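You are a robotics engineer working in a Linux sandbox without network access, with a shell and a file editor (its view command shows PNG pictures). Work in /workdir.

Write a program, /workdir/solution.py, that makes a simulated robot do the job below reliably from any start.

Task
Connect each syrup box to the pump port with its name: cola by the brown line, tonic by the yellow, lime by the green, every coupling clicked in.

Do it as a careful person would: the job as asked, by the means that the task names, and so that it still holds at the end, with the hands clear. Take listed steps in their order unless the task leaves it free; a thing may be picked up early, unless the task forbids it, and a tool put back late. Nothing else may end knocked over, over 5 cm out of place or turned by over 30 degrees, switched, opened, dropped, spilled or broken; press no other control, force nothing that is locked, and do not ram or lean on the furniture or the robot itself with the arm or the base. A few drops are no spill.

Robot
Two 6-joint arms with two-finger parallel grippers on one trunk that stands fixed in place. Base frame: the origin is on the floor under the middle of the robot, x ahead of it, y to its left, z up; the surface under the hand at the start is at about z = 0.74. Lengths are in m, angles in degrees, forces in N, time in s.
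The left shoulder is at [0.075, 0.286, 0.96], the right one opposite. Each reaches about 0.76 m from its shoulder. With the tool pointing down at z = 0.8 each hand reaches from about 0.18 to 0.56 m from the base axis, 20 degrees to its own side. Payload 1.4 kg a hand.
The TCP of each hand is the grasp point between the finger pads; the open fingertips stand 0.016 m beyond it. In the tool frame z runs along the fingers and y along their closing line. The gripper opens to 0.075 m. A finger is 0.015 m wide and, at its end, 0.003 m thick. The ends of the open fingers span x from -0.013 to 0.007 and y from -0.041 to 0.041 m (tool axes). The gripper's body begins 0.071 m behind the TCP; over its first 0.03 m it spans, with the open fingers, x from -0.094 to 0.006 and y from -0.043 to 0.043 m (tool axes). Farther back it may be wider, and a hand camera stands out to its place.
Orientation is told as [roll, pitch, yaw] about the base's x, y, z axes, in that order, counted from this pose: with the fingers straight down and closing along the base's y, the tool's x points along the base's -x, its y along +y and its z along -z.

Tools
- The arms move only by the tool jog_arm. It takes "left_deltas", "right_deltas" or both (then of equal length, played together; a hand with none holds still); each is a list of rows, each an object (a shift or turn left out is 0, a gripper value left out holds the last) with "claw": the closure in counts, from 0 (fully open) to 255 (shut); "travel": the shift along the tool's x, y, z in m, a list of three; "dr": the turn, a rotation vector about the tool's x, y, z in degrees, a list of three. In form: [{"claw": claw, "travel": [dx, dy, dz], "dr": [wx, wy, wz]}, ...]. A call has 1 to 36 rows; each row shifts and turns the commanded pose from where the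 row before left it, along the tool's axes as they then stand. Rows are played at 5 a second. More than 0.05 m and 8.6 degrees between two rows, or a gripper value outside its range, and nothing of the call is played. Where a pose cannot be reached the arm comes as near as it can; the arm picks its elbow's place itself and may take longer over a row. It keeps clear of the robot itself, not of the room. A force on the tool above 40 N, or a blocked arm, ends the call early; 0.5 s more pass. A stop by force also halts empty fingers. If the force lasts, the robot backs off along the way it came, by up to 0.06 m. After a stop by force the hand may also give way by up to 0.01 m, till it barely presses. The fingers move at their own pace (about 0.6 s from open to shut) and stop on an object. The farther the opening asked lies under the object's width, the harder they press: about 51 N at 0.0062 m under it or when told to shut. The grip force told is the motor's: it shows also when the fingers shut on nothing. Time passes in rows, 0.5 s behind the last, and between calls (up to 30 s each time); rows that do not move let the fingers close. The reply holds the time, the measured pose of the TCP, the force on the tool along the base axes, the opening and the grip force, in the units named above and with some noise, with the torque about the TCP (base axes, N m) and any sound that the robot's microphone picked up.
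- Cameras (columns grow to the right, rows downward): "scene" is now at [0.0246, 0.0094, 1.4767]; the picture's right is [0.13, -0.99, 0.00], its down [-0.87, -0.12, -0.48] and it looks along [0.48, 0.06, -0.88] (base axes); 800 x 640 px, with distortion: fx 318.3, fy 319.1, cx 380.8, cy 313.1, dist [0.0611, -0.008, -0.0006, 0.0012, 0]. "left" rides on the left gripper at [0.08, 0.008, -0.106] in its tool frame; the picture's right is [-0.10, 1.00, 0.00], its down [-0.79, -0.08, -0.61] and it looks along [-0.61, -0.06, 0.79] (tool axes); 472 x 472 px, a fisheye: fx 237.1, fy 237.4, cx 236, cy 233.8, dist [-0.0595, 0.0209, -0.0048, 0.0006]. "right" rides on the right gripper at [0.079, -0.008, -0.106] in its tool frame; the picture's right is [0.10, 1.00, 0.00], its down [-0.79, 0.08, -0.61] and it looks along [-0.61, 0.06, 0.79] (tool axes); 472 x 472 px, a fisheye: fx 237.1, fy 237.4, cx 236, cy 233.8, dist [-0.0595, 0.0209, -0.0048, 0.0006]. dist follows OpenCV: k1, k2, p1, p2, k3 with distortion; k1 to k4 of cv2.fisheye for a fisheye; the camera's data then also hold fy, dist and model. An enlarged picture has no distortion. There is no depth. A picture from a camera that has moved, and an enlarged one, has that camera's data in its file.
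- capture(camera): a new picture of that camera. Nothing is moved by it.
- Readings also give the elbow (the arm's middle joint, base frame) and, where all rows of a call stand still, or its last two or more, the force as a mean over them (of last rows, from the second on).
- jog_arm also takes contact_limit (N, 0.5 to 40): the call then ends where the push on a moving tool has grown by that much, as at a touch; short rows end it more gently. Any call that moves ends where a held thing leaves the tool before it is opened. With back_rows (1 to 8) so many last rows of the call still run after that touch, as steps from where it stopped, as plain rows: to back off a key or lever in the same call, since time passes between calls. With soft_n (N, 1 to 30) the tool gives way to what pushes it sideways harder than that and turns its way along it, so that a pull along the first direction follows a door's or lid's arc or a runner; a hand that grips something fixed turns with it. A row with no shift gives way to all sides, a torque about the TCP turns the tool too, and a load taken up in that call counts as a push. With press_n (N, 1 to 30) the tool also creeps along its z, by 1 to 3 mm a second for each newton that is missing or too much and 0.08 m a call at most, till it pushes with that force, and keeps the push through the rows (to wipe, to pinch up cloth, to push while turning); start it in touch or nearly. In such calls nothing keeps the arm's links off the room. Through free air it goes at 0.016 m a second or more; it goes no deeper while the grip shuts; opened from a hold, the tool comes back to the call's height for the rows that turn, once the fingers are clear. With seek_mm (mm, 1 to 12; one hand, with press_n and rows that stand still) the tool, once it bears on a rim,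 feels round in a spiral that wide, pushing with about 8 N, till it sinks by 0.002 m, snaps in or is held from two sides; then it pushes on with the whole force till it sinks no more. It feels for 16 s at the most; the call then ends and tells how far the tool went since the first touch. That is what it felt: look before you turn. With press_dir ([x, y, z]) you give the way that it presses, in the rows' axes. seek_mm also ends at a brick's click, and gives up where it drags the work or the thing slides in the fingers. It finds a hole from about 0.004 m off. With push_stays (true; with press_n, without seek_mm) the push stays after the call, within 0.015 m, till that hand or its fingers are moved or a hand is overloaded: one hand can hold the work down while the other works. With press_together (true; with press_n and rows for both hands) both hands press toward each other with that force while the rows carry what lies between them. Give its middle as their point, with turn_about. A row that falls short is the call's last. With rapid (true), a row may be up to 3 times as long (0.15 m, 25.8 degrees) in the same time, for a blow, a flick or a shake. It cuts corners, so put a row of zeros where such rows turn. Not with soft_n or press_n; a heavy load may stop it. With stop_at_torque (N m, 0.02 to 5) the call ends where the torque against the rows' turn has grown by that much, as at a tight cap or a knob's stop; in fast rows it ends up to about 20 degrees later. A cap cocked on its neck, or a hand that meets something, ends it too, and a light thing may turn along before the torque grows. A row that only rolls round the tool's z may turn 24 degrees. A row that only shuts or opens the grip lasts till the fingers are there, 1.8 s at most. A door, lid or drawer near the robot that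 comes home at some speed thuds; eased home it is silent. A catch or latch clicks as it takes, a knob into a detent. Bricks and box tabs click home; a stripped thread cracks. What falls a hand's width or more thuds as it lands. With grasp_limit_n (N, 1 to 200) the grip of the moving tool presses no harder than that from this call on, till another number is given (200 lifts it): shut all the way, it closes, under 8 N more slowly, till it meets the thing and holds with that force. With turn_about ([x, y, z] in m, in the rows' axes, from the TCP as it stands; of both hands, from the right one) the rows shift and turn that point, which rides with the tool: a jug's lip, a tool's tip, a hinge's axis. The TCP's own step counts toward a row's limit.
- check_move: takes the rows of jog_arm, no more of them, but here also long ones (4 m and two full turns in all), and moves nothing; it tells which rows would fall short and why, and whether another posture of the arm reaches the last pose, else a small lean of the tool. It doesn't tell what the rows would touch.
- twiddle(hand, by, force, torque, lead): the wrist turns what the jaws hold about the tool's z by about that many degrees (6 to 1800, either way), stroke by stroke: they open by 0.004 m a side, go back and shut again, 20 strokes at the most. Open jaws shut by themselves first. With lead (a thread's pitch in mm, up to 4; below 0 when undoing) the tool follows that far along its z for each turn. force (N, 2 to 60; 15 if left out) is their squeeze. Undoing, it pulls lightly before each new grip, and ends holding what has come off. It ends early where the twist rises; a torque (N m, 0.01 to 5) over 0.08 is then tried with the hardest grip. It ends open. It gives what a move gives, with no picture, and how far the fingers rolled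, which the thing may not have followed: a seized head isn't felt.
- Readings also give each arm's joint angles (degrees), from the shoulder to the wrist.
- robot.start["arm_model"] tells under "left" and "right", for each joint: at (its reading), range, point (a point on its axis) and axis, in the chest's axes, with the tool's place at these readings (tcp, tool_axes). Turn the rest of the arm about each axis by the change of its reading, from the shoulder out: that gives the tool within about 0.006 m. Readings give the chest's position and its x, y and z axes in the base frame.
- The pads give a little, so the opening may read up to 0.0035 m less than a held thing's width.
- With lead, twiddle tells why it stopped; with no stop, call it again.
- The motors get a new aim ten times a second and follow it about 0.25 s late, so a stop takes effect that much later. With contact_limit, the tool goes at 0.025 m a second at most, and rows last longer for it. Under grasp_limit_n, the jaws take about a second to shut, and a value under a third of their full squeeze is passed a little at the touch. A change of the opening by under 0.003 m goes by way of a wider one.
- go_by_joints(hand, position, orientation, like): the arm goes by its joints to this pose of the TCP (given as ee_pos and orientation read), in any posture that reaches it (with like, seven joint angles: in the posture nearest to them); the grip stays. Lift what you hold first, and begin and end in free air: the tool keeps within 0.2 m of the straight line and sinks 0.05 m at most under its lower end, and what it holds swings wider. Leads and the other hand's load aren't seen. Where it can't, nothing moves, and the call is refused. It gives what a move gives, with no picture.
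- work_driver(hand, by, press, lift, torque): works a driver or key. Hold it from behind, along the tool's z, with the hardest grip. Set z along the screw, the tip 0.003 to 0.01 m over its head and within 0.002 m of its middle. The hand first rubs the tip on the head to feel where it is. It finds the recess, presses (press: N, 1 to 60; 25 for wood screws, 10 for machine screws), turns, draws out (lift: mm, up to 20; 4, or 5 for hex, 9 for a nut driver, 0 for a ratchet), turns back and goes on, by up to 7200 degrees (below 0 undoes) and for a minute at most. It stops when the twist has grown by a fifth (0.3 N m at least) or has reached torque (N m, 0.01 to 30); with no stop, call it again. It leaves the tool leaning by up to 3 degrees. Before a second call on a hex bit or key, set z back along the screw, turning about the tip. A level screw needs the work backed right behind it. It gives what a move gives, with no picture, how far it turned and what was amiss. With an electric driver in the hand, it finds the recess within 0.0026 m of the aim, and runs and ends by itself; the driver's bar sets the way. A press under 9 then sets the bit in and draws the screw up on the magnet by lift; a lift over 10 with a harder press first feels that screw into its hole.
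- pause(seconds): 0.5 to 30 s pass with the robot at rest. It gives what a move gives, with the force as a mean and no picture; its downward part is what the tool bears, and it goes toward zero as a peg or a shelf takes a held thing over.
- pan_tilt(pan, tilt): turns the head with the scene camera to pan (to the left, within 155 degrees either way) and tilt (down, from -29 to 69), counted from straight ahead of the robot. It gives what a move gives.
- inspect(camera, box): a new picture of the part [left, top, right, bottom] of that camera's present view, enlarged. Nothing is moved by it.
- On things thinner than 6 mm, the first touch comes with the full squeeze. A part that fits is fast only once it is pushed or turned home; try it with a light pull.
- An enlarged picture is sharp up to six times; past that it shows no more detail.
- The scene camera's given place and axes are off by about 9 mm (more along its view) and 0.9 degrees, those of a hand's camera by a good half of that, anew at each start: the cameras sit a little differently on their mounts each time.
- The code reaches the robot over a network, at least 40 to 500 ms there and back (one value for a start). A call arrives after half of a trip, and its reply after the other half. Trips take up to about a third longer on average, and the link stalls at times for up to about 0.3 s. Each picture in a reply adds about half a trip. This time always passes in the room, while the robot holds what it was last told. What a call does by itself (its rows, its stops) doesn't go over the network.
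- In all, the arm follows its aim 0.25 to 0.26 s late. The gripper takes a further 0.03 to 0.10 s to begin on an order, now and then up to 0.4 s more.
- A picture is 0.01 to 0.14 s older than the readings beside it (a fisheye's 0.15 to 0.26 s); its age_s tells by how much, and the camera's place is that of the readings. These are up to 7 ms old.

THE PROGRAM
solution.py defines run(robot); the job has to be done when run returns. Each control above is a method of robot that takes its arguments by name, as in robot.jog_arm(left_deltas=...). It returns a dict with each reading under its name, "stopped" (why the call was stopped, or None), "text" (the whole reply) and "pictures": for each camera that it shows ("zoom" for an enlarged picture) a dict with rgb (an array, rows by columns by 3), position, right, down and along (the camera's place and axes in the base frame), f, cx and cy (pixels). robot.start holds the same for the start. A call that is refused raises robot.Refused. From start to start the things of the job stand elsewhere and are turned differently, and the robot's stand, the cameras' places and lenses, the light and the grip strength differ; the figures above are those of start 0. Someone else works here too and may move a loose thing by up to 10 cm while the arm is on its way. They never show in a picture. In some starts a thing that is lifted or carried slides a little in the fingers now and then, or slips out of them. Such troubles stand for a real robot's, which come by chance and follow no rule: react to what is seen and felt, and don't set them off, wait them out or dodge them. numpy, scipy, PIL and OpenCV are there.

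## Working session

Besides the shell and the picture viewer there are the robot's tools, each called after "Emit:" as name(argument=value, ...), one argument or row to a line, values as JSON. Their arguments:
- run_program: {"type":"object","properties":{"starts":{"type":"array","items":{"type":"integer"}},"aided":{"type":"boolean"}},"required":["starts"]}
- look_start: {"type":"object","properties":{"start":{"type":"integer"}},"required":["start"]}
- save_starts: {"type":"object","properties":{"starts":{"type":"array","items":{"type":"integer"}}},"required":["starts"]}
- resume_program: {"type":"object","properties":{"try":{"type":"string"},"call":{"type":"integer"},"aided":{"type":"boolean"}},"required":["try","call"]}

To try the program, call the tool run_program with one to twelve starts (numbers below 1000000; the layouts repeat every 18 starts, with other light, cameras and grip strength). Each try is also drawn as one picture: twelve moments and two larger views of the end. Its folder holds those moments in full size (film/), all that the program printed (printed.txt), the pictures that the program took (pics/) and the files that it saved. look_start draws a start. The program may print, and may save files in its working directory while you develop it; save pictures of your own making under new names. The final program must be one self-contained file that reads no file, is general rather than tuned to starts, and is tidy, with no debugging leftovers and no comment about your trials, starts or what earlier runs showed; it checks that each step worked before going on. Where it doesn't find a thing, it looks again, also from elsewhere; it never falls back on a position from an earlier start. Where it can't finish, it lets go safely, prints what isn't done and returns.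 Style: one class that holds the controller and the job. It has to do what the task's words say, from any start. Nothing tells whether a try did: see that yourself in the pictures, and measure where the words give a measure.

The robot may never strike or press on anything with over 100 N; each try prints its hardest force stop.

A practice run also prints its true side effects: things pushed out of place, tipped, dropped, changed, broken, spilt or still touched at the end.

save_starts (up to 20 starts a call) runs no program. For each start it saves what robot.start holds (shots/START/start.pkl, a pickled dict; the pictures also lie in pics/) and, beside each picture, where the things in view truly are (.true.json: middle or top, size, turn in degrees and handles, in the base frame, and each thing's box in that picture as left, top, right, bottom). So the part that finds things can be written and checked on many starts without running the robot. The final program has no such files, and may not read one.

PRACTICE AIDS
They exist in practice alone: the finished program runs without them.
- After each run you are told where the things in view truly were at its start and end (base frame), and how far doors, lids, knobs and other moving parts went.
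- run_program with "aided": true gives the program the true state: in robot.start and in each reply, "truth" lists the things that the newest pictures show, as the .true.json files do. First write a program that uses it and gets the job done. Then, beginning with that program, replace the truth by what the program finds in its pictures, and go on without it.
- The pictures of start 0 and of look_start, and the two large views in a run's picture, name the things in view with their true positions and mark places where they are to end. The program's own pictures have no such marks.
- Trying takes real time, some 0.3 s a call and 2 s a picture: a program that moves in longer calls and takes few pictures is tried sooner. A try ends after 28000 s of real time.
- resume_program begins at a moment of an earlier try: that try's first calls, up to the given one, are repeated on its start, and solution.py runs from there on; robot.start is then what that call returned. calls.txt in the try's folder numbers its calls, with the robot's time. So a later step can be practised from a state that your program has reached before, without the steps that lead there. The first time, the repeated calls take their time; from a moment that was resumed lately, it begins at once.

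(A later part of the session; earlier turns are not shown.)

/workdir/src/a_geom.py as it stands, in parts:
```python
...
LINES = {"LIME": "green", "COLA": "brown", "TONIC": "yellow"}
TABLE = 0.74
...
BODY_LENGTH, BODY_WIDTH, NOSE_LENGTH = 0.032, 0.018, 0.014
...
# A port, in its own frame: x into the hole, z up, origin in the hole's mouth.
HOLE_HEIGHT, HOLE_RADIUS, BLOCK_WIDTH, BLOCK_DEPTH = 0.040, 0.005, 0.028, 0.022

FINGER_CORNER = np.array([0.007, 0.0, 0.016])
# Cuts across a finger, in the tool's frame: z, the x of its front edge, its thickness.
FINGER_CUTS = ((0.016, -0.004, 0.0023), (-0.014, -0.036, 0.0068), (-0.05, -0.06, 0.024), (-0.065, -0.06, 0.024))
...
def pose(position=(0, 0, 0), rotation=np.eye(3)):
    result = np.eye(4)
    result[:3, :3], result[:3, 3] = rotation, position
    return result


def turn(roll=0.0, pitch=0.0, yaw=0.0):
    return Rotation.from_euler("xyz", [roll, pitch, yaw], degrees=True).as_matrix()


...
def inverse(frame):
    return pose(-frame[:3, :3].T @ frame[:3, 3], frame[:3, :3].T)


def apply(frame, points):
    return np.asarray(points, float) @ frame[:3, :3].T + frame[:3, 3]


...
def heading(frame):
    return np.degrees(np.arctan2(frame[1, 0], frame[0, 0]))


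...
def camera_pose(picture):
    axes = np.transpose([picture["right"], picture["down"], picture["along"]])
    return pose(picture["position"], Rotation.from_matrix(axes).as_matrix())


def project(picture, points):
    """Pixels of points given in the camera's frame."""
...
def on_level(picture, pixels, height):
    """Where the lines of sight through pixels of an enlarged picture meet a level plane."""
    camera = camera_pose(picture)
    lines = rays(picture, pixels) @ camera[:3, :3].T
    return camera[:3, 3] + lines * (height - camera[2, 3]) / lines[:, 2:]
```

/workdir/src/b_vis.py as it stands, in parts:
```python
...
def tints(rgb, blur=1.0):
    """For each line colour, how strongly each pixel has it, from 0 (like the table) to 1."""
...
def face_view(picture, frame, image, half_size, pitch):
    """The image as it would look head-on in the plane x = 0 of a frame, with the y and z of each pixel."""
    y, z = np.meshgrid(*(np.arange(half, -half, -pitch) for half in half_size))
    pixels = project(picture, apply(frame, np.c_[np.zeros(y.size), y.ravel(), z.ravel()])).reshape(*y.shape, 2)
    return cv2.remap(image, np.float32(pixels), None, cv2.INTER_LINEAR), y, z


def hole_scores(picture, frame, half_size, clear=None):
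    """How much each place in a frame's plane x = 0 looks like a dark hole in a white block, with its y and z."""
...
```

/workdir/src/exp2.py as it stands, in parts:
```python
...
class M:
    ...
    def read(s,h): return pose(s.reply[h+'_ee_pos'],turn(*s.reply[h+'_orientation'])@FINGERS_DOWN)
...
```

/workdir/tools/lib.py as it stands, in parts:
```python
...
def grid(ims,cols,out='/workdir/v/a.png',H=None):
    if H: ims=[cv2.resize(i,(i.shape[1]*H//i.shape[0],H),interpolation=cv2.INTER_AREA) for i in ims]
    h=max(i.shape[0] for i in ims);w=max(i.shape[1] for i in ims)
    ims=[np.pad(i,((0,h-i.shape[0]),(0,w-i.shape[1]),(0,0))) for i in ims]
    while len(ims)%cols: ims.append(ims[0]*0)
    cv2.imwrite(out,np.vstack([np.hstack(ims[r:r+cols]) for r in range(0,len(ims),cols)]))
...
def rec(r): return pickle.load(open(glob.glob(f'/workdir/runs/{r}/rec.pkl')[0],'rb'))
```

View /workdir/v/a.png

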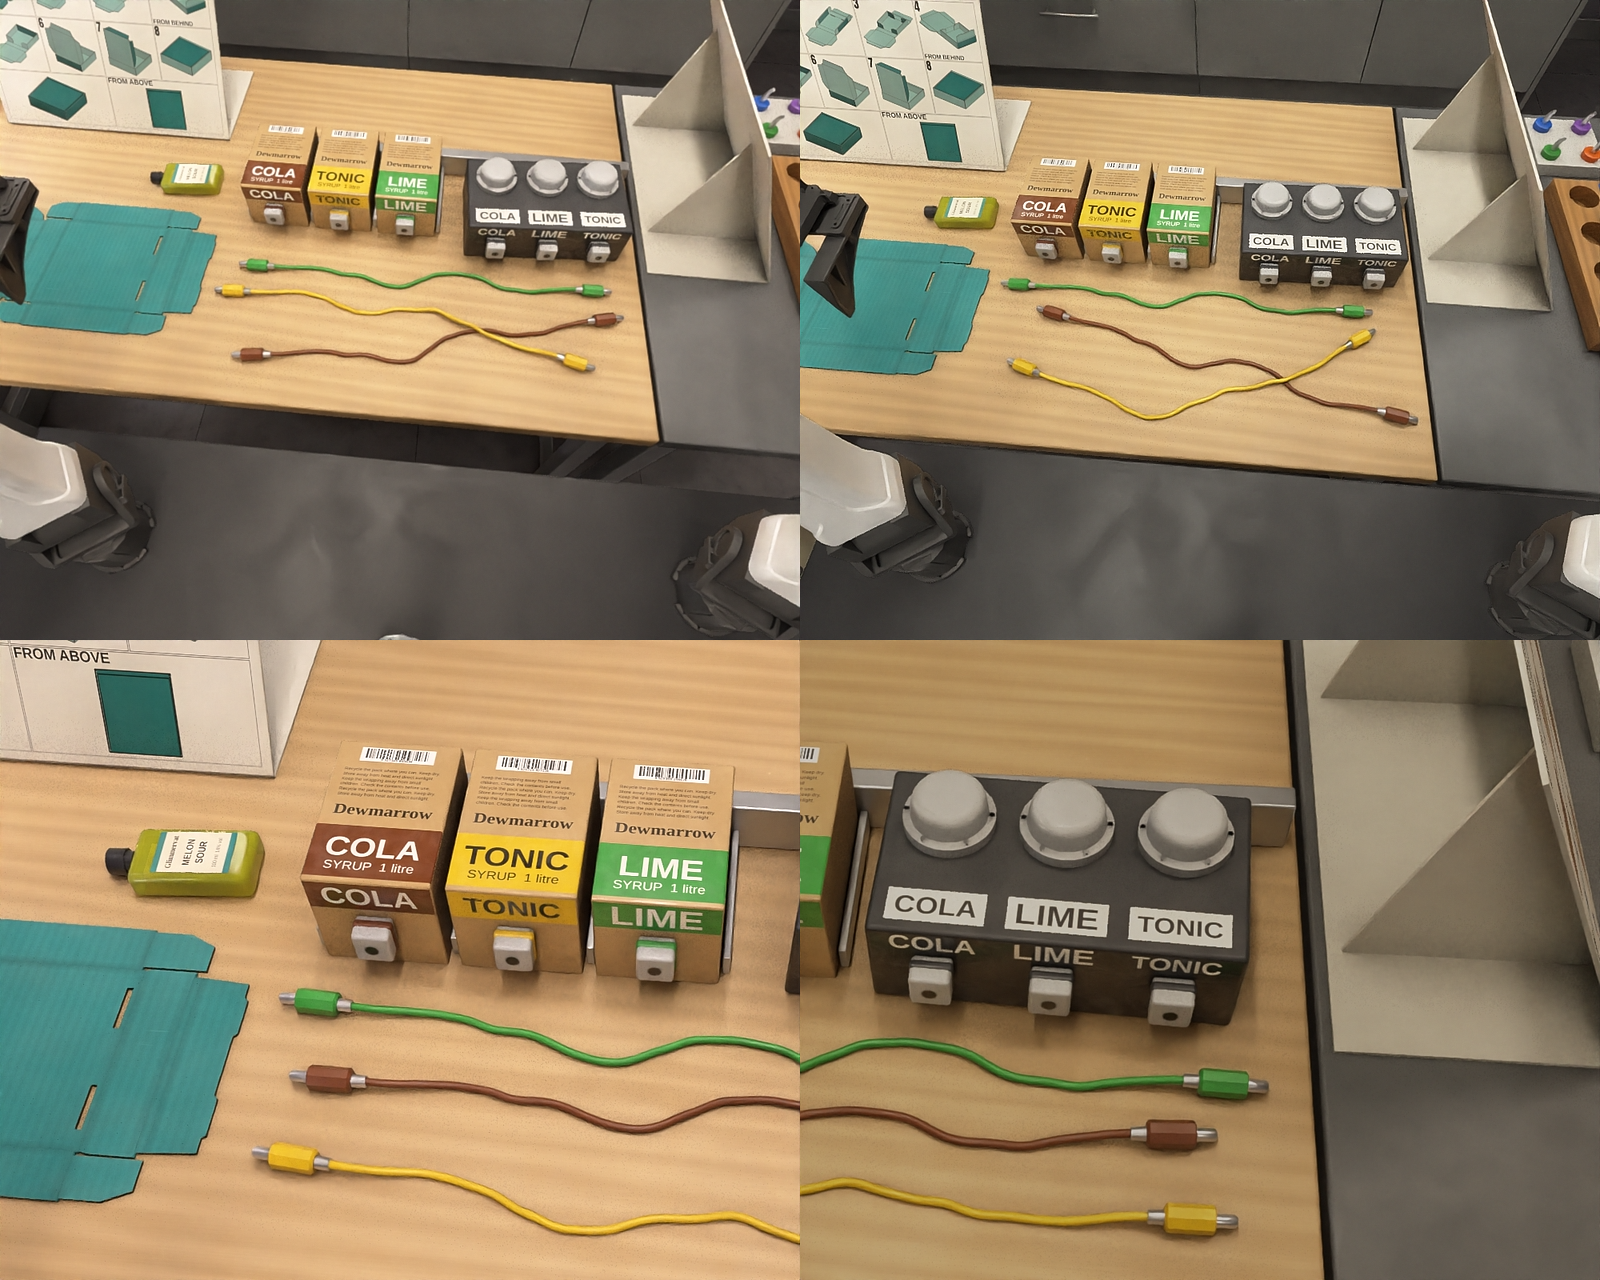

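View /workdir/runs/008_start0/film.png

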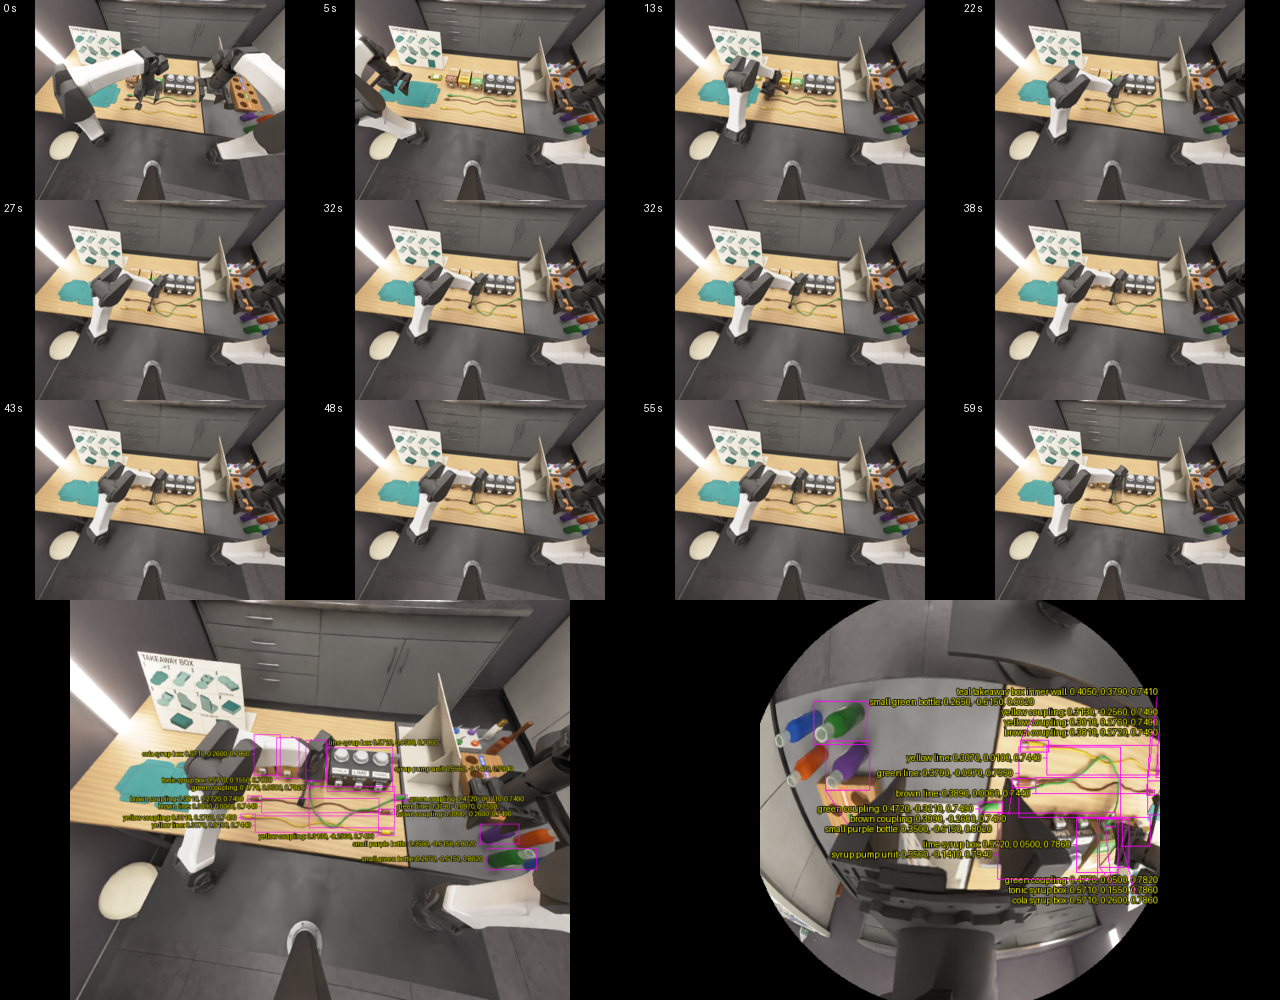

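```bash
cd /workdir && sed -i 's/HOLE_HEIGHT, HOLE_RADIUS, BLOCK_WIDTH, BLOCK_DEPTH = 0.040,/HOLE_HEIGHT, HOLE_RADIUS, BLOCK_WIDTH, BLOCK_DEPTH = 0.042,/' src/a_geom.py && cat > tools/t6.py <<'E'
exec(open('tools/lib.py').read())
def peaks(score,size,least):
    return np.nonzero((score==ndimage.maximum_filter(score,size))&(score>least))
def holes(pic):
    cam=camera_pose(pic); plane=pose([.51,0.05,TABLE+HOLE_HEIGHT])
    sc,y,z=hole_scores(pic,inverse(cam)@plane,(.5,.16))
    i=peaks(sc,15,.3); pts=apply(plane,np.c_[0*y[i],y[i],z[i]])
    return on_level(pic,project(pic,apply(inverse(cam),pts)),TABLE+HOLE_HEIGHT),sc[i]
ims=[]
for s in (18,21,23,27,29,35):
    R=rec(f'011_start{s}'); T={t['name']:t for t in R[0]['truth']}
    for r in R[2:]:
        t0=time.time(); H,sc=holes(r['pic']); print(s,r['tag'],'%.1fs'%(time.time()-t0),[(*h[:2].round(3).tolist(),round(float(c),2)) for h,c in zip(H,sc)])
        if s in(21,27):
            for h,c in zip(H,sc):
                if c<.5: continue
                pump=h[1]<T['lime syrup box']['centre'][1]-.06
                if pump!=(r['tag']=='right'): continue
                yaw=T['syrup pump unit']['yaw']+90 if pump else 0
                top=inverse(camera_pose(r['pic']))@pose(h,turn(yaw=yaw))@pose([.05,0,.038 if pump else .05],turn(pitch=90))
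                v,y,z=face_view(r['pic'],top,r['pic']['rgb'][:,:,::-1].copy(),(.06,.05),.0004)
                for k in range(0,300,25): cv2.line(v,(k,0),(k,6),(255,0,255)); cv2.line(v,(0,k),(6,k),(255,0,255))
                fr=inverse(camera_pose(r['pic']))@pose(h,turn(yaw=yaw))@pose([.022,0,0])
                w,y,z=face_view(r['pic'],fr,r['pic']['rgb'][:,:,::-1].copy(),(.06,.06),.0004)
                for k in range(0,300,25): cv2.line(w,(k,0),(k,6),(255,0,255)); cv2.line(w,(0,k),(6,k),(255,0,255))
                ims.append(np.vstack([v,w]))
grid(ims,6)
E
python3 tools/t6.py
```

```text
18 left 0.3s [(0.648, 0.221, 0.4), (0.646, 0.109, 0.39), (0.633, 0.108, 0.4), (0.621, 0.221, 0.37), (0.619, -0.051, 0.32), (0.595, 0.108, 0.37), (0.584, 0.219, 0.32), (0.584, 0.37, 0.34), (0.583, 0.072, 0.36), (0.581, 0.322, 0.33), (0.579, 0.303, 0.38), (0.578, 0.285, 0.39), (0.578, 0.264, 0.39), (0.577, 0.451, 0.38), (0.571, 0.107, 0.36), (0.568, 0.249, 0.32), (0.567, 0.292, 0.32), (0.567, 0.275, 0.3), (0.558, 0.219, 0.32), (0.552, 0.248, 0.33), (0.552, 0.272, 0.3), (0.551, 0.322, 0.33), (0.551, 0.3, 0.35), (0.543, 0.047, 0.4), (0.542, 0.073, 0.34), (0.54, 0.105, 0.36), (0.539, 0.274, 0.34), (0.539, 0.239, 0.31), (0.538, 0.292, 0.35), (0.538, 0.216, 0.3), (0.537, 0.316, 0.36), (0.535, 0.072, 0.37), (0.531, 0.279, 0.34), (0.53, 0.296, 0.36), (0.524, 0.24, 0.32), (0.523, 0.307, 0.32), (0.523, 0.266, 0.35), (0.523, 0.283, 0.32), (0.521, 0.103, 0.33), (0.508, 0.271, 0.3), (0.508, 0.205, 0.36), (0.507, 0.245, 0.33), (0.497, 0.201, 0.36), (0.489, 0.047, 0.67), (0.486, 0.152, 0.68), (0.484, 0.257, 0.69), (0.481, 0.132, 0.31), (0.48, 0.235, 0.35), (0.478, 0.052, 0.33), (0.476, 0.153, 0.3), (0.473, -0.025, 0.3), (0.464, -0.055, 0.31), (0.453, 0.414, 0.33), (0.426, -0.052, 0.33), (0.424, -0.039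, 0.31)]
18 right 0.3s [(0.645, 0.109, 0.39), (0.635, 0.109, 0.39), (0.626, 0.108, 0.4), (0.616, -0.083, 0.31), (0.613, 0.108, 0.39), (0.601, 0.108, 0.38), (0.583, 0.072, 0.36), (0.581, 0.107, 0.36), (0.566, 0.107, 0.36), (0.552, 0.107, 0.35), (0.544, 0.048, 0.39), (0.543, 0.105, 0.35), (0.542, 0.073, 0.33), (0.535, 0.072, 0.37), (0.527, 0.104, 0.33), (0.526, -0.157, 0.31), (0.519, -0.135, 0.35), (0.517, -0.082, 0.32), (0.515, -0.234, 0.31), (0.512, -0.319, 0.3), (0.508, -0.069, 0.33), (0.507, -0.053, 0.32), (0.495, -0.32, 0.3), (0.489, 0.047, 0.7), (0.486, 0.152, 0.67), (0.484, -0.32, 0.31), (0.483, 0.132, 0.33), (0.482, -0.228, 0.69), (0.482, -0.246, 0.32), (0.48, -0.207, 0.31), (0.478, 0.035, 0.31), (0.478, -0.148, 0.69), (0.478, 0.051, 0.33), (0.477, -0.127, 0.32), (0.474, -0.067, 0.69), (0.474, -0.084, 0.3), (0.474, -0.047, 0.3), (0.473, -0.32, 0.31), (0.473, -0.026, 0.3), (0.471, -0.212, 0.34), (0.468, -0.153, 0.3), (0.467, -0.134, 0.32), (0.464, -0.058, 0.35), (0.462, -0.32, 0.31), (0.449, -0.32, 0.32), (0.439, -0.32, 0.32), (0.438, -0.251, 0.34), (0.433, -0.32, 0.32), (0.427, -0.079, 0.32), (0.426, -0.05, 0.31), (0.425, -0.221, 0.32), (0.424, -0.273, 0.32), (0.423, -0.035, 0.3), (0.422, -0.32, 0.36), (0.42, -0.107, 0.33), (0.42, -0.203, 0.32)]
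21 left 0.3s [(0.65, 0.477, 0.37), (0.649, 0.237, 0.31), (0.648, 0.389, 0.33), (0.648, 0.122, 0.39), (0.648, -0.034, 0.37), (0.643, 0.343, 0.33), (0.64, 0.322, 0.32), (0.64, 0.293, 0.31), (0.635, 0.122, 0.35), (0.627, 0.493, 0.31), (0.624, 0.337, 0.39), (0.623, 0.276, 0.36), (0.623, 0.256, 0.32), (0.621, 0.062, 0.37), (0.621, 0.233, 0.3), (0.615, 0.12, 0.35), (0.614, 0.088, 0.37), (0.613, -0.036, 0.35), (0.609, 0.329, 0.37), (0.608, 0.466, 0.34), (0.606, 0.285, 0.31), (0.591, 0.224, 0.39), (0.59, -0.037, 0.36), (0.573, 0.219, 0.31), (0.564, 0.277, 0.61), (0.563, 0.169, 0.58), (0.561, 0.062, 0.59), (0.555, 0.253, 0.35), (0.552, 0.27, 0.3), (0.552, 0.15, 0.3), (0.55, 0.168, 0.35), (0.548, 0.065, 0.32), (0.523, -0.04, 0.32), (0.482, 0.269, 0.33), (0.482, -0.014, 0.31), (0.482, -0.041, 0.31), (0.474, 0.191, 0.31), (0.474, 0.181, 0.3), (0.473, 0.207, 0.33), (0.472, 0.228, 0.32), (0.467, 0.127, 0.3), (0.467, 0.144, 0.31), (0.465, 0.29, 0.33), (0.464, 0.032, 0.3), (0.454, 0.085, 0.31), (0.454, 0.048, 0.31), (0.451, 0.068, 0.31), (0.434, 0.295, 0.36), (0.43, 0.207, 0.32), (0.429, 0.225, 0.32), (0.426, 0.241, 0.32), (0.426, 0.181, 0.33), (0.425, 0.253, 0.31), (0.42, 0.017, 0.31), (0.42, 0.001, 0.31)]Traceback (most recent call last):
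  File "/workdir/tools/t6.py", line 17, in <module>
    pump=h[1]<T['lime syrup box']['centre'][1]-.06
              ~^^^^^^^^^^^^^^^^^^
KeyError: 'lime syrup box'
```

View /workdir/v/a.png

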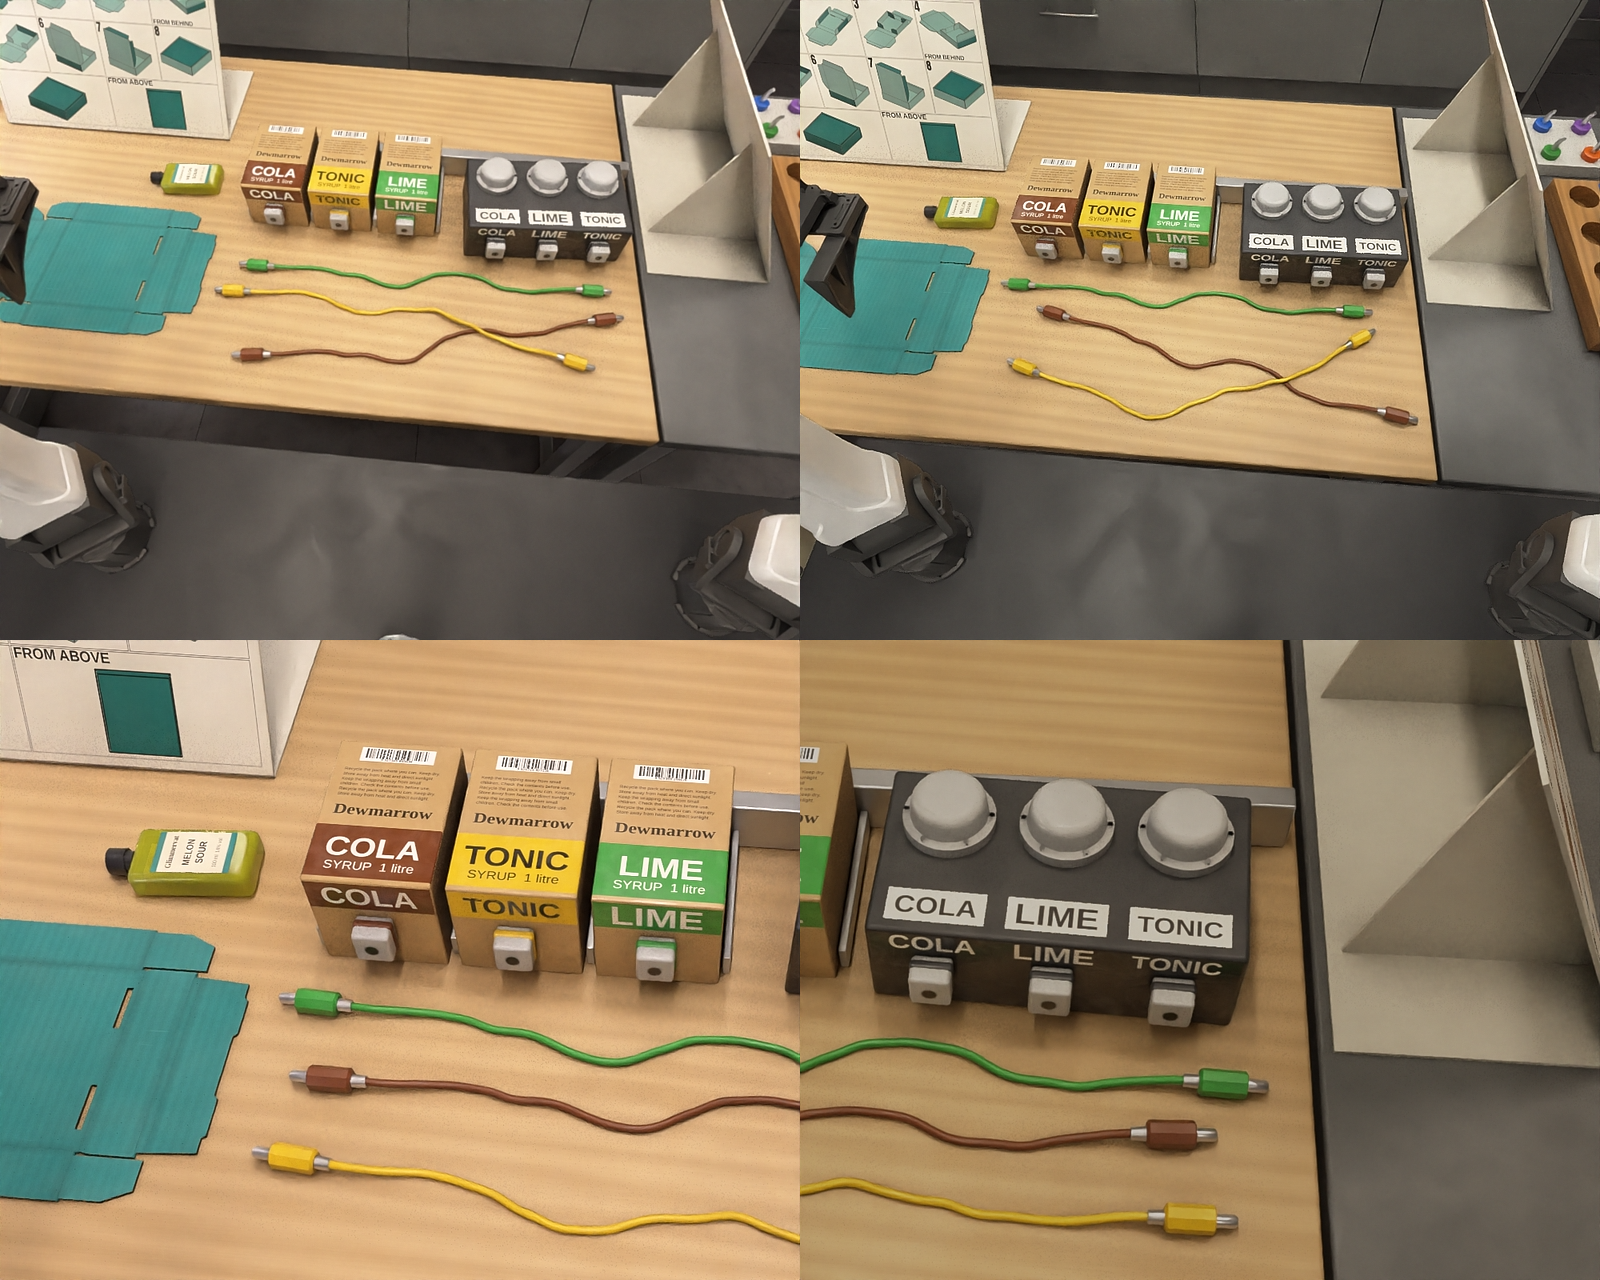

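```bash
cd /workdir && sed -i "s/for s in (18,21,23,27,29,35):/for s in (21,27):/; s/; print(s,r\['tag'\].*$//; s/pump=h\[1\]<T\['lime syrup box'\]\['centre'\]\[1\]-.06/pump=h[1]<{21:0,27:.14}[s]/; s/yaw=T\['syrup pump unit'\]\['yaw'\]+90 if pump/yaw={21:3,27:-2}[s] if pump/" tools/t6.py && python3 tools/t6.py
```

```text
(no output)
```

View /workdir/v/a.png

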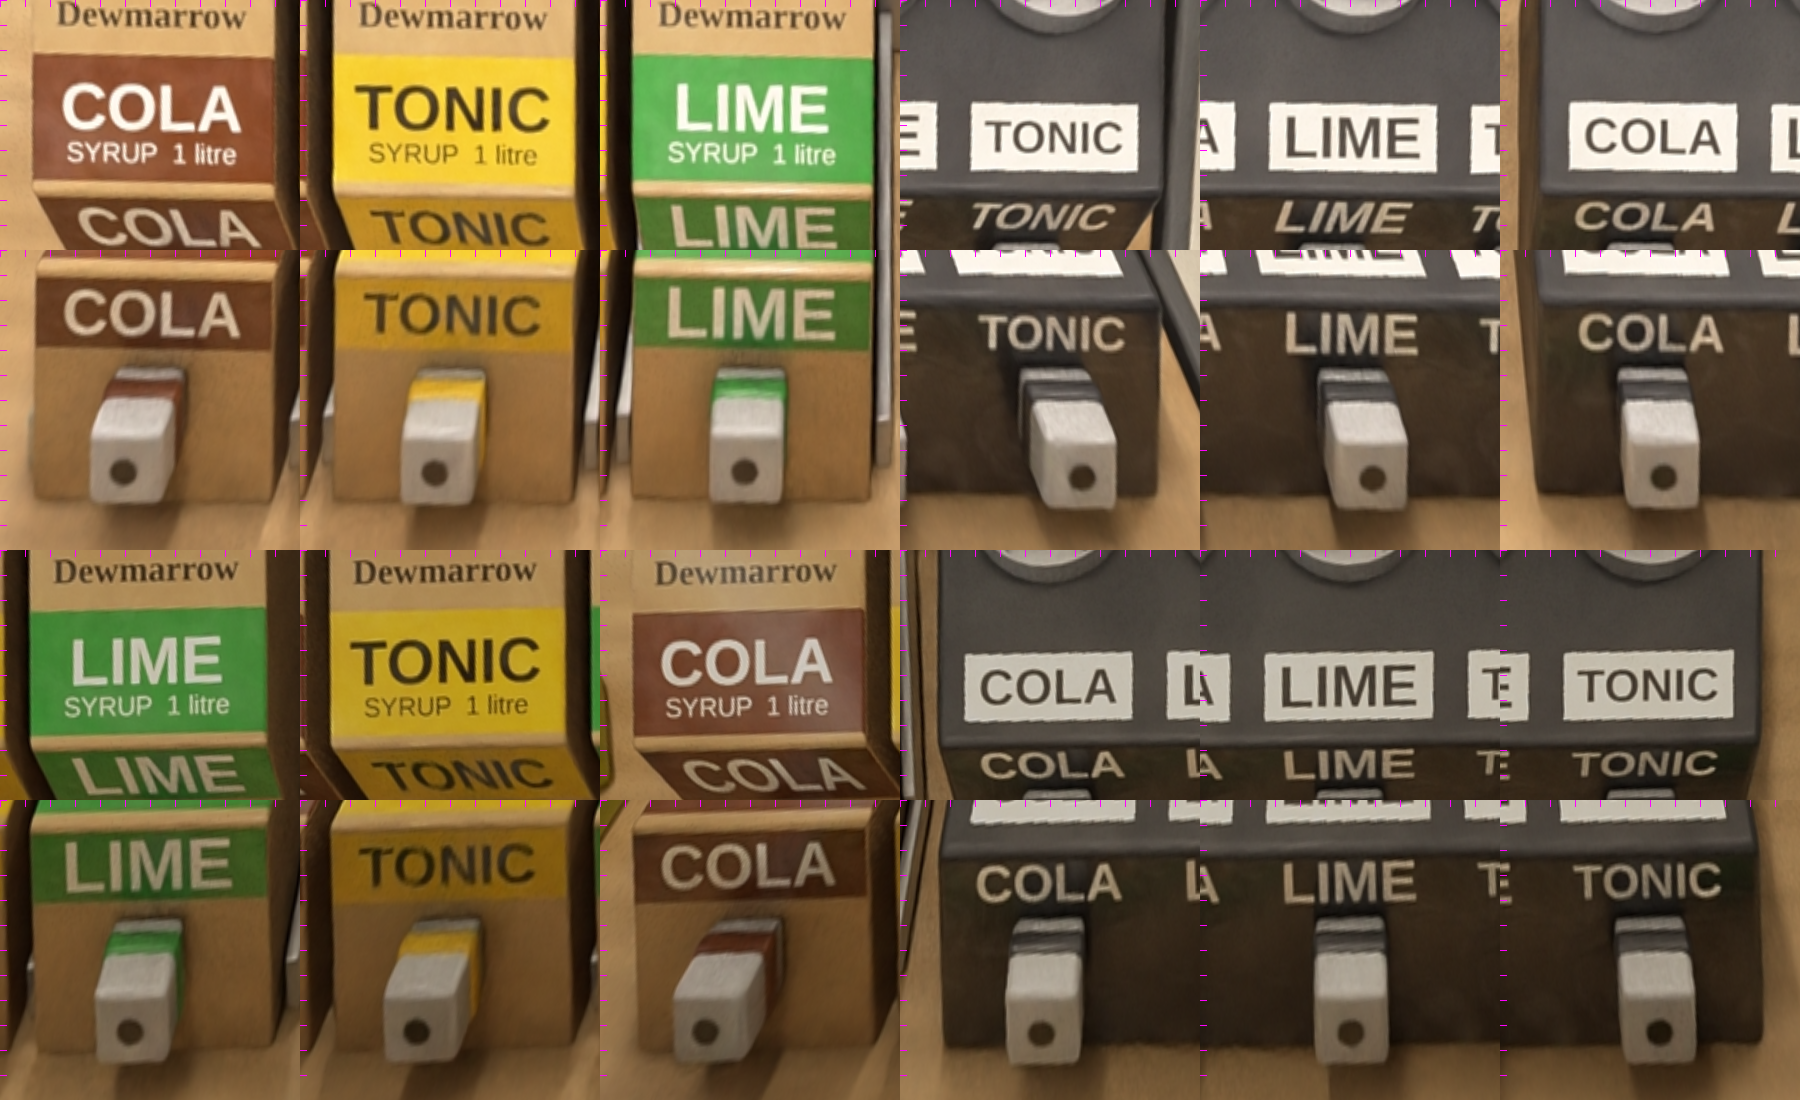

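```bash
cd /workdir && cat > src/c_scene.py <<'E'


# ---------------------------------------------------------------- the table, seen from above

def peaks(score, size, least):
    return np.nonzero((score == ndimage.maximum_filter(score, size)) & (score > least))


def top_view(picture, frame, image, half_size, pitch):
    """The image as it would look from above in the plane z = 0 of a frame, x up, with the x and y of each pixel."""
    plane = inverse(camera_pose(picture)) @ frame @ pose(rotation=turn(pitch=90))
    view, y, x = face_view(picture, plane, image, half_size[::-1], pitch)
    return view, x, y


def lettering(name, width, height):
    """The name in bold capitals, filling so many pixels."""
    canvas = np.zeros((90, 400), np.uint8)
    cv2.putText(canvas, name, (10, 75), cv2.FONT_HERSHEY_SIMPLEX, 2.6, 255, 13, cv2.LINE_AA)
    left, top, columns, rows = cv2.boundingRect(canvas)
    letters = cv2.resize(canvas[top:top + rows, left:left + columns], (width, height), interpolation=cv2.INTER_AREA)
    return cv2.GaussianBlur(np.pad(np.float32(letters), 2), (0, 0), 1.0)


def read_label(picture, hole, kind):
    """For each name, how well it fits the label over a hole, and the yaw at which it fits best."""
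    pitch, body = 0.001, BODIES[kind]
    grey = np.float32(picture["rgb"]).mean(axis=2)
    words = {name: [lettering(name, width, height) for width, height in body.letters] for name in LINES}
    fits = {name: (0.0, 0.0) for name in LINES}
    for yaw in range(-24, 25, 3):
        label = pose(hole, turn(yaw=yaw)) @ pose([body.label, 0, body.top])
        view = cv2.GaussianBlur(top_view(picture, label, grey, (0.015, body.half_width - 0.003), pitch)[0], (0, 0), 1.0)
        for name in LINES:
            fit = max(np.abs(cv2.matchTemplate(view, word, cv2.TM_CCOEFF_NORMED)).max() for word in words[name])
            fits[name] = max(fits[name], (fit, yaw))
    return fits


def find_ports(picture):
    """The free ports in a picture from above, as (fit, kind, name, pose)."""
    to_camera, plane = inverse(camera_pose(picture)), pose([0.52, 0.05, TABLE + HOLE_HEIGHT])
    scores, y, z = hole_scores(picture, to_camera @ plane, (0.55, 0.2))
    index = peaks(scores, 15, 0.45)
    pixels = project(picture, apply(to_camera @ plane, np.c_[0 * y[index], y[index], z[index]]))
    ports = []
    for hole in on_level(picture, pixels, plane[2, 3]):
        fits = [(fit, kind, name, yaw) for kind in BODIES for name, (fit, yaw) in read_label(picture, hole, kind).items()]
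        fit, kind, name, yaw = max(fits)
        print('   ',hole.round(3),[(round(float(f),2),k,n,y) for f,k,n,y in sorted(fits)[::-1][:3]])
        ports.append((fit, kind, name, pose(hole, turn(yaw=yaw))))
    return ports
E
python3 - <<'E'
g=open('/workdir/src/a_geom.py').read()
g=g.replace('''
FINGER_CORNER =''','''# What stands behind a port: its half width and top, how far back the name lies on it, and its sizes in mm.
BODIES = {"box": SimpleNamespace(half_width=0.0475, top=0.050, label=0.056, letters=((62, 19), (72, 19), (77, 19))),
          "pump": SimpleNamespace(half_width=0.040, top=0.038, label=0.045, letters=((55, 14), (55, 17)))}

FINGER_CORNER =''')
open('/workdir/src/a_geom.py','w').write(g)
E
python3 - <<'E'
exec(open('/workdir/tools/lib.py').read())
for s in (18,27):
    R=rec(f'011_start{s}')
    for r in R[1:]:
        t0=time.time(); P=find_ports(r['pic']); print(s,r['tag'],'%.1fs'%(time.time()-t0))
E
```

```text
    [0.489 0.048 0.782] [(0.9, 'box', 'LIME', 0), (0.55, 'box', 'TONIC', 3), (0.47, 'box', 'COLA', 6)]
    [0.487 0.153 0.782] [(0.88, 'box', 'TONIC', 0), (0.56, 'box', 'LIME', 0), (0.48, 'box', 'COLA', 3)]
    [0.484 0.257 0.782] [(0.91, 'box', 'COLA', 0), (0.46, 'box', 'TONIC', 0), (0.46, 'box', 'LIME', 0)]
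    [ 0.482 -0.228  0.782] [(0.89, 'pump', 'TONIC', 3), (0.6, 'pump', 'LIME', 3), (0.46, 'pump', 'COLA', 3)]
    [ 0.478 -0.147  0.782] [(0.9, 'pump', 'LIME', 3), (0.55, 'pump', 'TONIC', 3), (0.46, 'pump', 'COLA', 6)]
    [ 0.475 -0.066  0.782] [(0.91, 'pump', 'COLA', 3), (0.5, 'pump', 'TONIC', 6), (0.46, 'pump', 'LIME', 0)]
18 all 2.5s
    [0.489 0.047 0.782] [(0.89, 'box', 'LIME', 0), (0.53, 'box', 'TONIC', 3), (0.45, 'box', 'COLA', 9)]
    [0.486 0.152 0.782] [(0.87, 'box', 'TONIC', 0), (0.56, 'box', 'LIME', 0), (0.48, 'box', 'COLA', 3)]
    [0.484 0.256 0.782] [(0.9, 'box', 'COLA', 0), (0.43, 'box', 'TONIC', 0), (0.42, 'box', 'LIME', 0)]
18 left 1.9s
    [0.489 0.047 0.782] [(0.89, 'box', 'LIME', 0), (0.53, 'box', 'TONIC', 3), (0.45, 'box', 'COLA', 9)]
    [0.486 0.152 0.782] [(0.47, 'pump', 'TONIC', -18), (0.37, 'pump', 'COLA', -24), (0.36, 'pump', 'LIME', -21)]
    [ 0.482 -0.228  0.782] [(0.88, 'pump', 'TONIC', 3), (0.59, 'pump', 'LIME', 0), (0.47, 'pump', 'COLA', 3)]
    [ 0.478 -0.147  0.782] [(0.89, 'pump', 'LIME', 3), (0.51, 'pump', 'TONIC', 3), (0.42, 'pump', 'COLA', 6)]
    [ 0.475 -0.067  0.782] [(0.89, 'pump', 'COLA', 3), (0.48, 'pump', 'TONIC', 6), (0.44, 'pump', 'LIME', 0)]
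18 right 2.3s
    [0.5   0.188 0.782] [(0.93, 'box', 'LIME', 0), (0.56, 'box', 'TONIC', 3), (0.47, 'box', 'COLA', 9)]
    [0.498 0.292 0.782] [(0.91, 'box', 'TONIC', 0), (0.58, 'box', 'LIME', 0), (0.48, 'pump', 'COLA', 3)]
    [0.489 0.067 0.782] [(0.9, 'pump', 'COLA', 0), (0.49, 'pump', 'TONIC', 0), (0.46, 'pump', 'LIME', -3)]
    [ 0.487 -0.014  0.782] [(0.87, 'pump', 'LIME', -3), (0.56, 'pump', 'TONIC', 0), (0.45, 'pump', 'COLA', 3)]
27 all 1.9s
    [ 0.681 -0.05   0.782] [(0.33, 'pump', 'TONIC', -18), (0.33, 'box', 'TONIC', -15), (0.26, 'pump', 'LIME', 24)]
    [0.5   0.187 0.782] [(0.89, 'box', 'LIME', 0), (0.51, 'box', 'TONIC', 0), (0.45, 'box', 'COLA', 9)]
    [0.498 0.291 0.782] [(0.91, 'box', 'TONIC', 0), (0.58, 'box', 'LIME', 0), (0.47, 'box', 'COLA', 3)]
    [0.496 0.395 0.782] [(0.86, 'box', 'COLA', 0), (0.5, 'box', 'TONIC', 0), (0.48, 'box', 'LIME', 0)]
    [0.489 0.066 0.782] [(0.87, 'pump', 'COLA', -3), (0.45, 'pump', 'TONIC', 3), (0.43, 'pump', 'LIME', -6)]
    [ 0.487 -0.014  0.782] [(0.86, 'pump', 'LIME', -3), (0.51, 'pump', 'TONIC', 0), (0.42, 'pump', 'COLA', 3)]
27 left 2.3s
    [0.489 0.066 0.782] [(0.87, 'pump', 'COLA', 0), (0.45, 'pump', 'TONIC', 0), (0.43, 'pump', 'LIME', -6)]
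    [ 0.487 -0.014  0.782] [(0.85, 'pump', 'LIME', -3), (0.51, 'pump', 'TONIC', 0), (0.42, 'pump', 'COLA', 3)]
    [ 0.485 -0.096  0.782] [(0.85, 'pump', 'TONIC', -3), (0.59, 'pump', 'LIME', -3), (0.47, 'pump', 'COLA', 0)]
27 right 1.9s
```

```bash
cd /workdir && python3 - <<'E'
s=open('src/c_scene.py').read()
s=s.replace("""        print('   ',hole.round(3),[(round(float(f),2),k,n,y) for f,k,n,y in sorted(fits)[::-1][:3]])
""","")
s+='''

def find_couplings(picture, colour, bodies, height=TABLE + BODY_WIDTH / 2):
    """The couplings of a colour that lie at a height, as (score, pose); bodies lists corners of what is none."""
    pitch, middle = 0.0015, pose([0.42, 0.06, height])
    tint = tints(picture["rgb"], 0.7)[colour]
    for corners in bodies:
        pixels = project(picture, apply(inverse(camera_pose(picture)), corners))
        cv2.fillConvexPoly(tint, cv2.convexHull(np.int32(pixels)), 0)
    tint, x, y = top_view(picture, middle, np.clip(2.5 * tint - 0.4, 0, 1), (0.3, 0.62), pitch)
    widened = cv2.dilate(tint, np.ones((3, 3)))
    ahead, left = -pitch * np.mgrid[-30:31, -30:31]
    yaws, scores = np.arange(0, 360, 7.5), []
    for yaw in np.radians(yaws):
        along, across = ahead * np.cos(yaw) + left * np.sin(yaw), np.abs(left * np.cos(yaw) - ahead * np.sin(yaw))

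        def share(image, back, front, inner, outer):
            area = np.float32((along > back) & (along < front) & (across >= inner) & (across < outer))
            return cv2.filter2D(image, -1, area / area.sum())

        body, beside = share(tint, -0.015, 0.015, 0, 0.008), share(tint, -0.03, 0.025, 0.012, 0.017)
        nose, hose = share(tint, 0.02, 0.04, 0, 0.005), share(widened, -0.042, -0.029, 0, 0.003)
        ferrule = share(tint, -0.025, -0.019, 0, 0.005)
        scores.append(body ** 2 * (1 - beside) * (1 - 0.7 * nose) * (1 - 0.4 * ferrule) * (0.5 + 0.5 * hose))
    best, turned = np.max(scores, axis=0), yaws[np.argmax(scores, axis=0)]
    return sorted(((best[at], pose(apply(middle, [x[at], y[at], 0]), turn(yaw=turned[at])))
                   for at in zip(*peaks(best, 17, 0.1))), key=lambda found: -found[0])


def body_corners(kind, port):
    body = BODIES[kind]
    return apply(port, list(itertools.product((BLOCK_DEPTH, BLOCK_DEPTH + BODY_DEPTH),
                                              (-body.half_width - 0.004, body.half_width + 0.004), (-HOLE_HEIGHT, body.top))))
'''
open('src/c_scene.py','w').write(s)
g=open('src/a_geom.py').read()
g=g.replace('''# What stands behind a port''','''BODY_DEPTH = 0.14
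# What stands behind a port''')
open('src/a_geom.py','w').write(g)
E
python3 - <<'E'
exec(open('/workdir/tools/lib.py').read())
ims=[]
for s in (18,21,23,27,29,35):
    R=rec(f'011_start{s}'); pic=R[1]['pic']
    P=[p for p in find_ports(pic) if p[0]>.7]; B=[body_corners(k,f) for _,k,_,f in P]
    print(s,len(P))
    for col in LINES.values():
        t0=time.time(); C=find_couplings(pic,col,B)
        print('  ',col,'%.1fs'%(time.time()-t0),[(round(float(c),2),*f[:2,3].round(3).tolist(),round(heading(f))) for c,f in C[:4]])
    t=tints(pic['rgb'],.7); ims.append(np.uint8(255*np.dstack([t['brown'],t['green'],t['yellow']]))[80:480])
grid(ims,2)
E
```

```text
18 6
   green 9.7s [(0.98, 0.453, -0.278, -83), (0.96, 0.417, 0.254, 90), (0.24, 0.448, -0.233, 82), (0.23, 0.418, 0.209, -98)]
   brown 9.6s [(0.95, 0.403, -0.266, -83), (0.94, 0.375, 0.268, 90), (0.23, 0.399, -0.218, 82), (0.22, 0.376, 0.221, -98)]
   yellow 9.5s [(0.99, 0.295, 0.269, 90), (0.98, 0.316, -0.263, -90), (0.54, 0.598, 0.389, 7), (0.49, 0.552, 0.451, 98)]
21 0
   green 9.5s [(0.97, 0.495, -0.242, -90), (0.97, 0.496, 0.296, 90), (0.47, 0.636, 0.023, 180), (0.43, 0.642, 0.103, 98)]
   brown 9.3s [(0.99, 0.339, 0.268, 98), (0.97, 0.444, -0.257, -75), (0.52, 0.64, 0.253, -150), (0.48, 0.682, 0.359, 15)]
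   yellow 9.6s [(0.98, 0.367, -0.206, -105), (0.94, 0.445, 0.322, 90), (0.48, 0.682, 0.5, 22), (0.47, 0.64, 0.227, -158)]
23 4
   green 8.3s [(0.98, 0.418, 0.323, 90), (0.97, 0.42, -0.214, -90), (0.26, 0.418, -0.17, 82), (0.22, 0.43, 0.014, -68)]
   brown 8.3s [(0.96, 0.367, 0.331, 90), (0.79, 0.373, -0.205, -90), (0.46, 0.616, 0.356, 68), (0.46, 0.609, 0.32, 7)]
   yellow 8.6s [(1.0, 0.256, -0.23, -90), (0.99, 0.297, 0.307, 82), (0.5, 0.601, 0.458, 7), (0.46, 0.553, 0.521, 98)]
27 4
   green 7.7s [(0.99, 0.456, -0.136, -90), (0.96, 0.46, 0.397, 90), (0.39, 0.294, -0.499, -15), (0.38, 0.273, -0.49, 158)]
   brown 9.1s [(0.95, 0.414, -0.101, -83), (0.94, 0.379, 0.43, 98), (0.54, 0.601, 0.493, 22), (0.53, 0.627, 0.403, 7)]
   yellow 8.6s [(0.98, 0.342, 0.419, 90), (0.95, 0.354, -0.113, -83), (0.48, 0.604, 0.613, 22), (0.46, 0.565, 0.592, 98)]
29 2
   green 8.8s [(0.98, 0.483, -0.221, -90), (0.95, 0.514, 0.301, 82), (0.42, 0.674, 0.101, 0), (0.42, 0.678, 0.016, -83)]
   brown 9.0s [(0.97, 0.444, -0.245, -90), (0.96, 0.448, 0.277, 90), (0.53, 0.645, 0.242, -90), (0.48, 0.651, 0.334, 15)]
   yellow 9.6s [(0.99, 0.334, -0.232, -98), (0.98, 0.384, 0.287, 82), (0.5, 0.613, 0.133, -90), (0.48, 0.616, 0.389, -83)]
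35 4
   green 9.4s [(0.98, 0.451, -0.178, -90), (0.97, 0.456, 0.35, 90), (0.43, 0.567, 0.067, -90), (0.43, 0.632, 0.134, 82)]
   brown 9.7s [(0.98, 0.409, 0.283, 75), (0.96, 0.289, -0.23, -98), (0.46, 0.594, 0.302, -90), (0.44, 0.63, 0.337, 68)]
   yellow 8.9s [(0.99, 0.406, -0.187, -53), (0.98, 0.316, 0.305, 75), (0.5, 0.61, 0.439, 7), (0.48, 0.564, 0.502, 98)]
```

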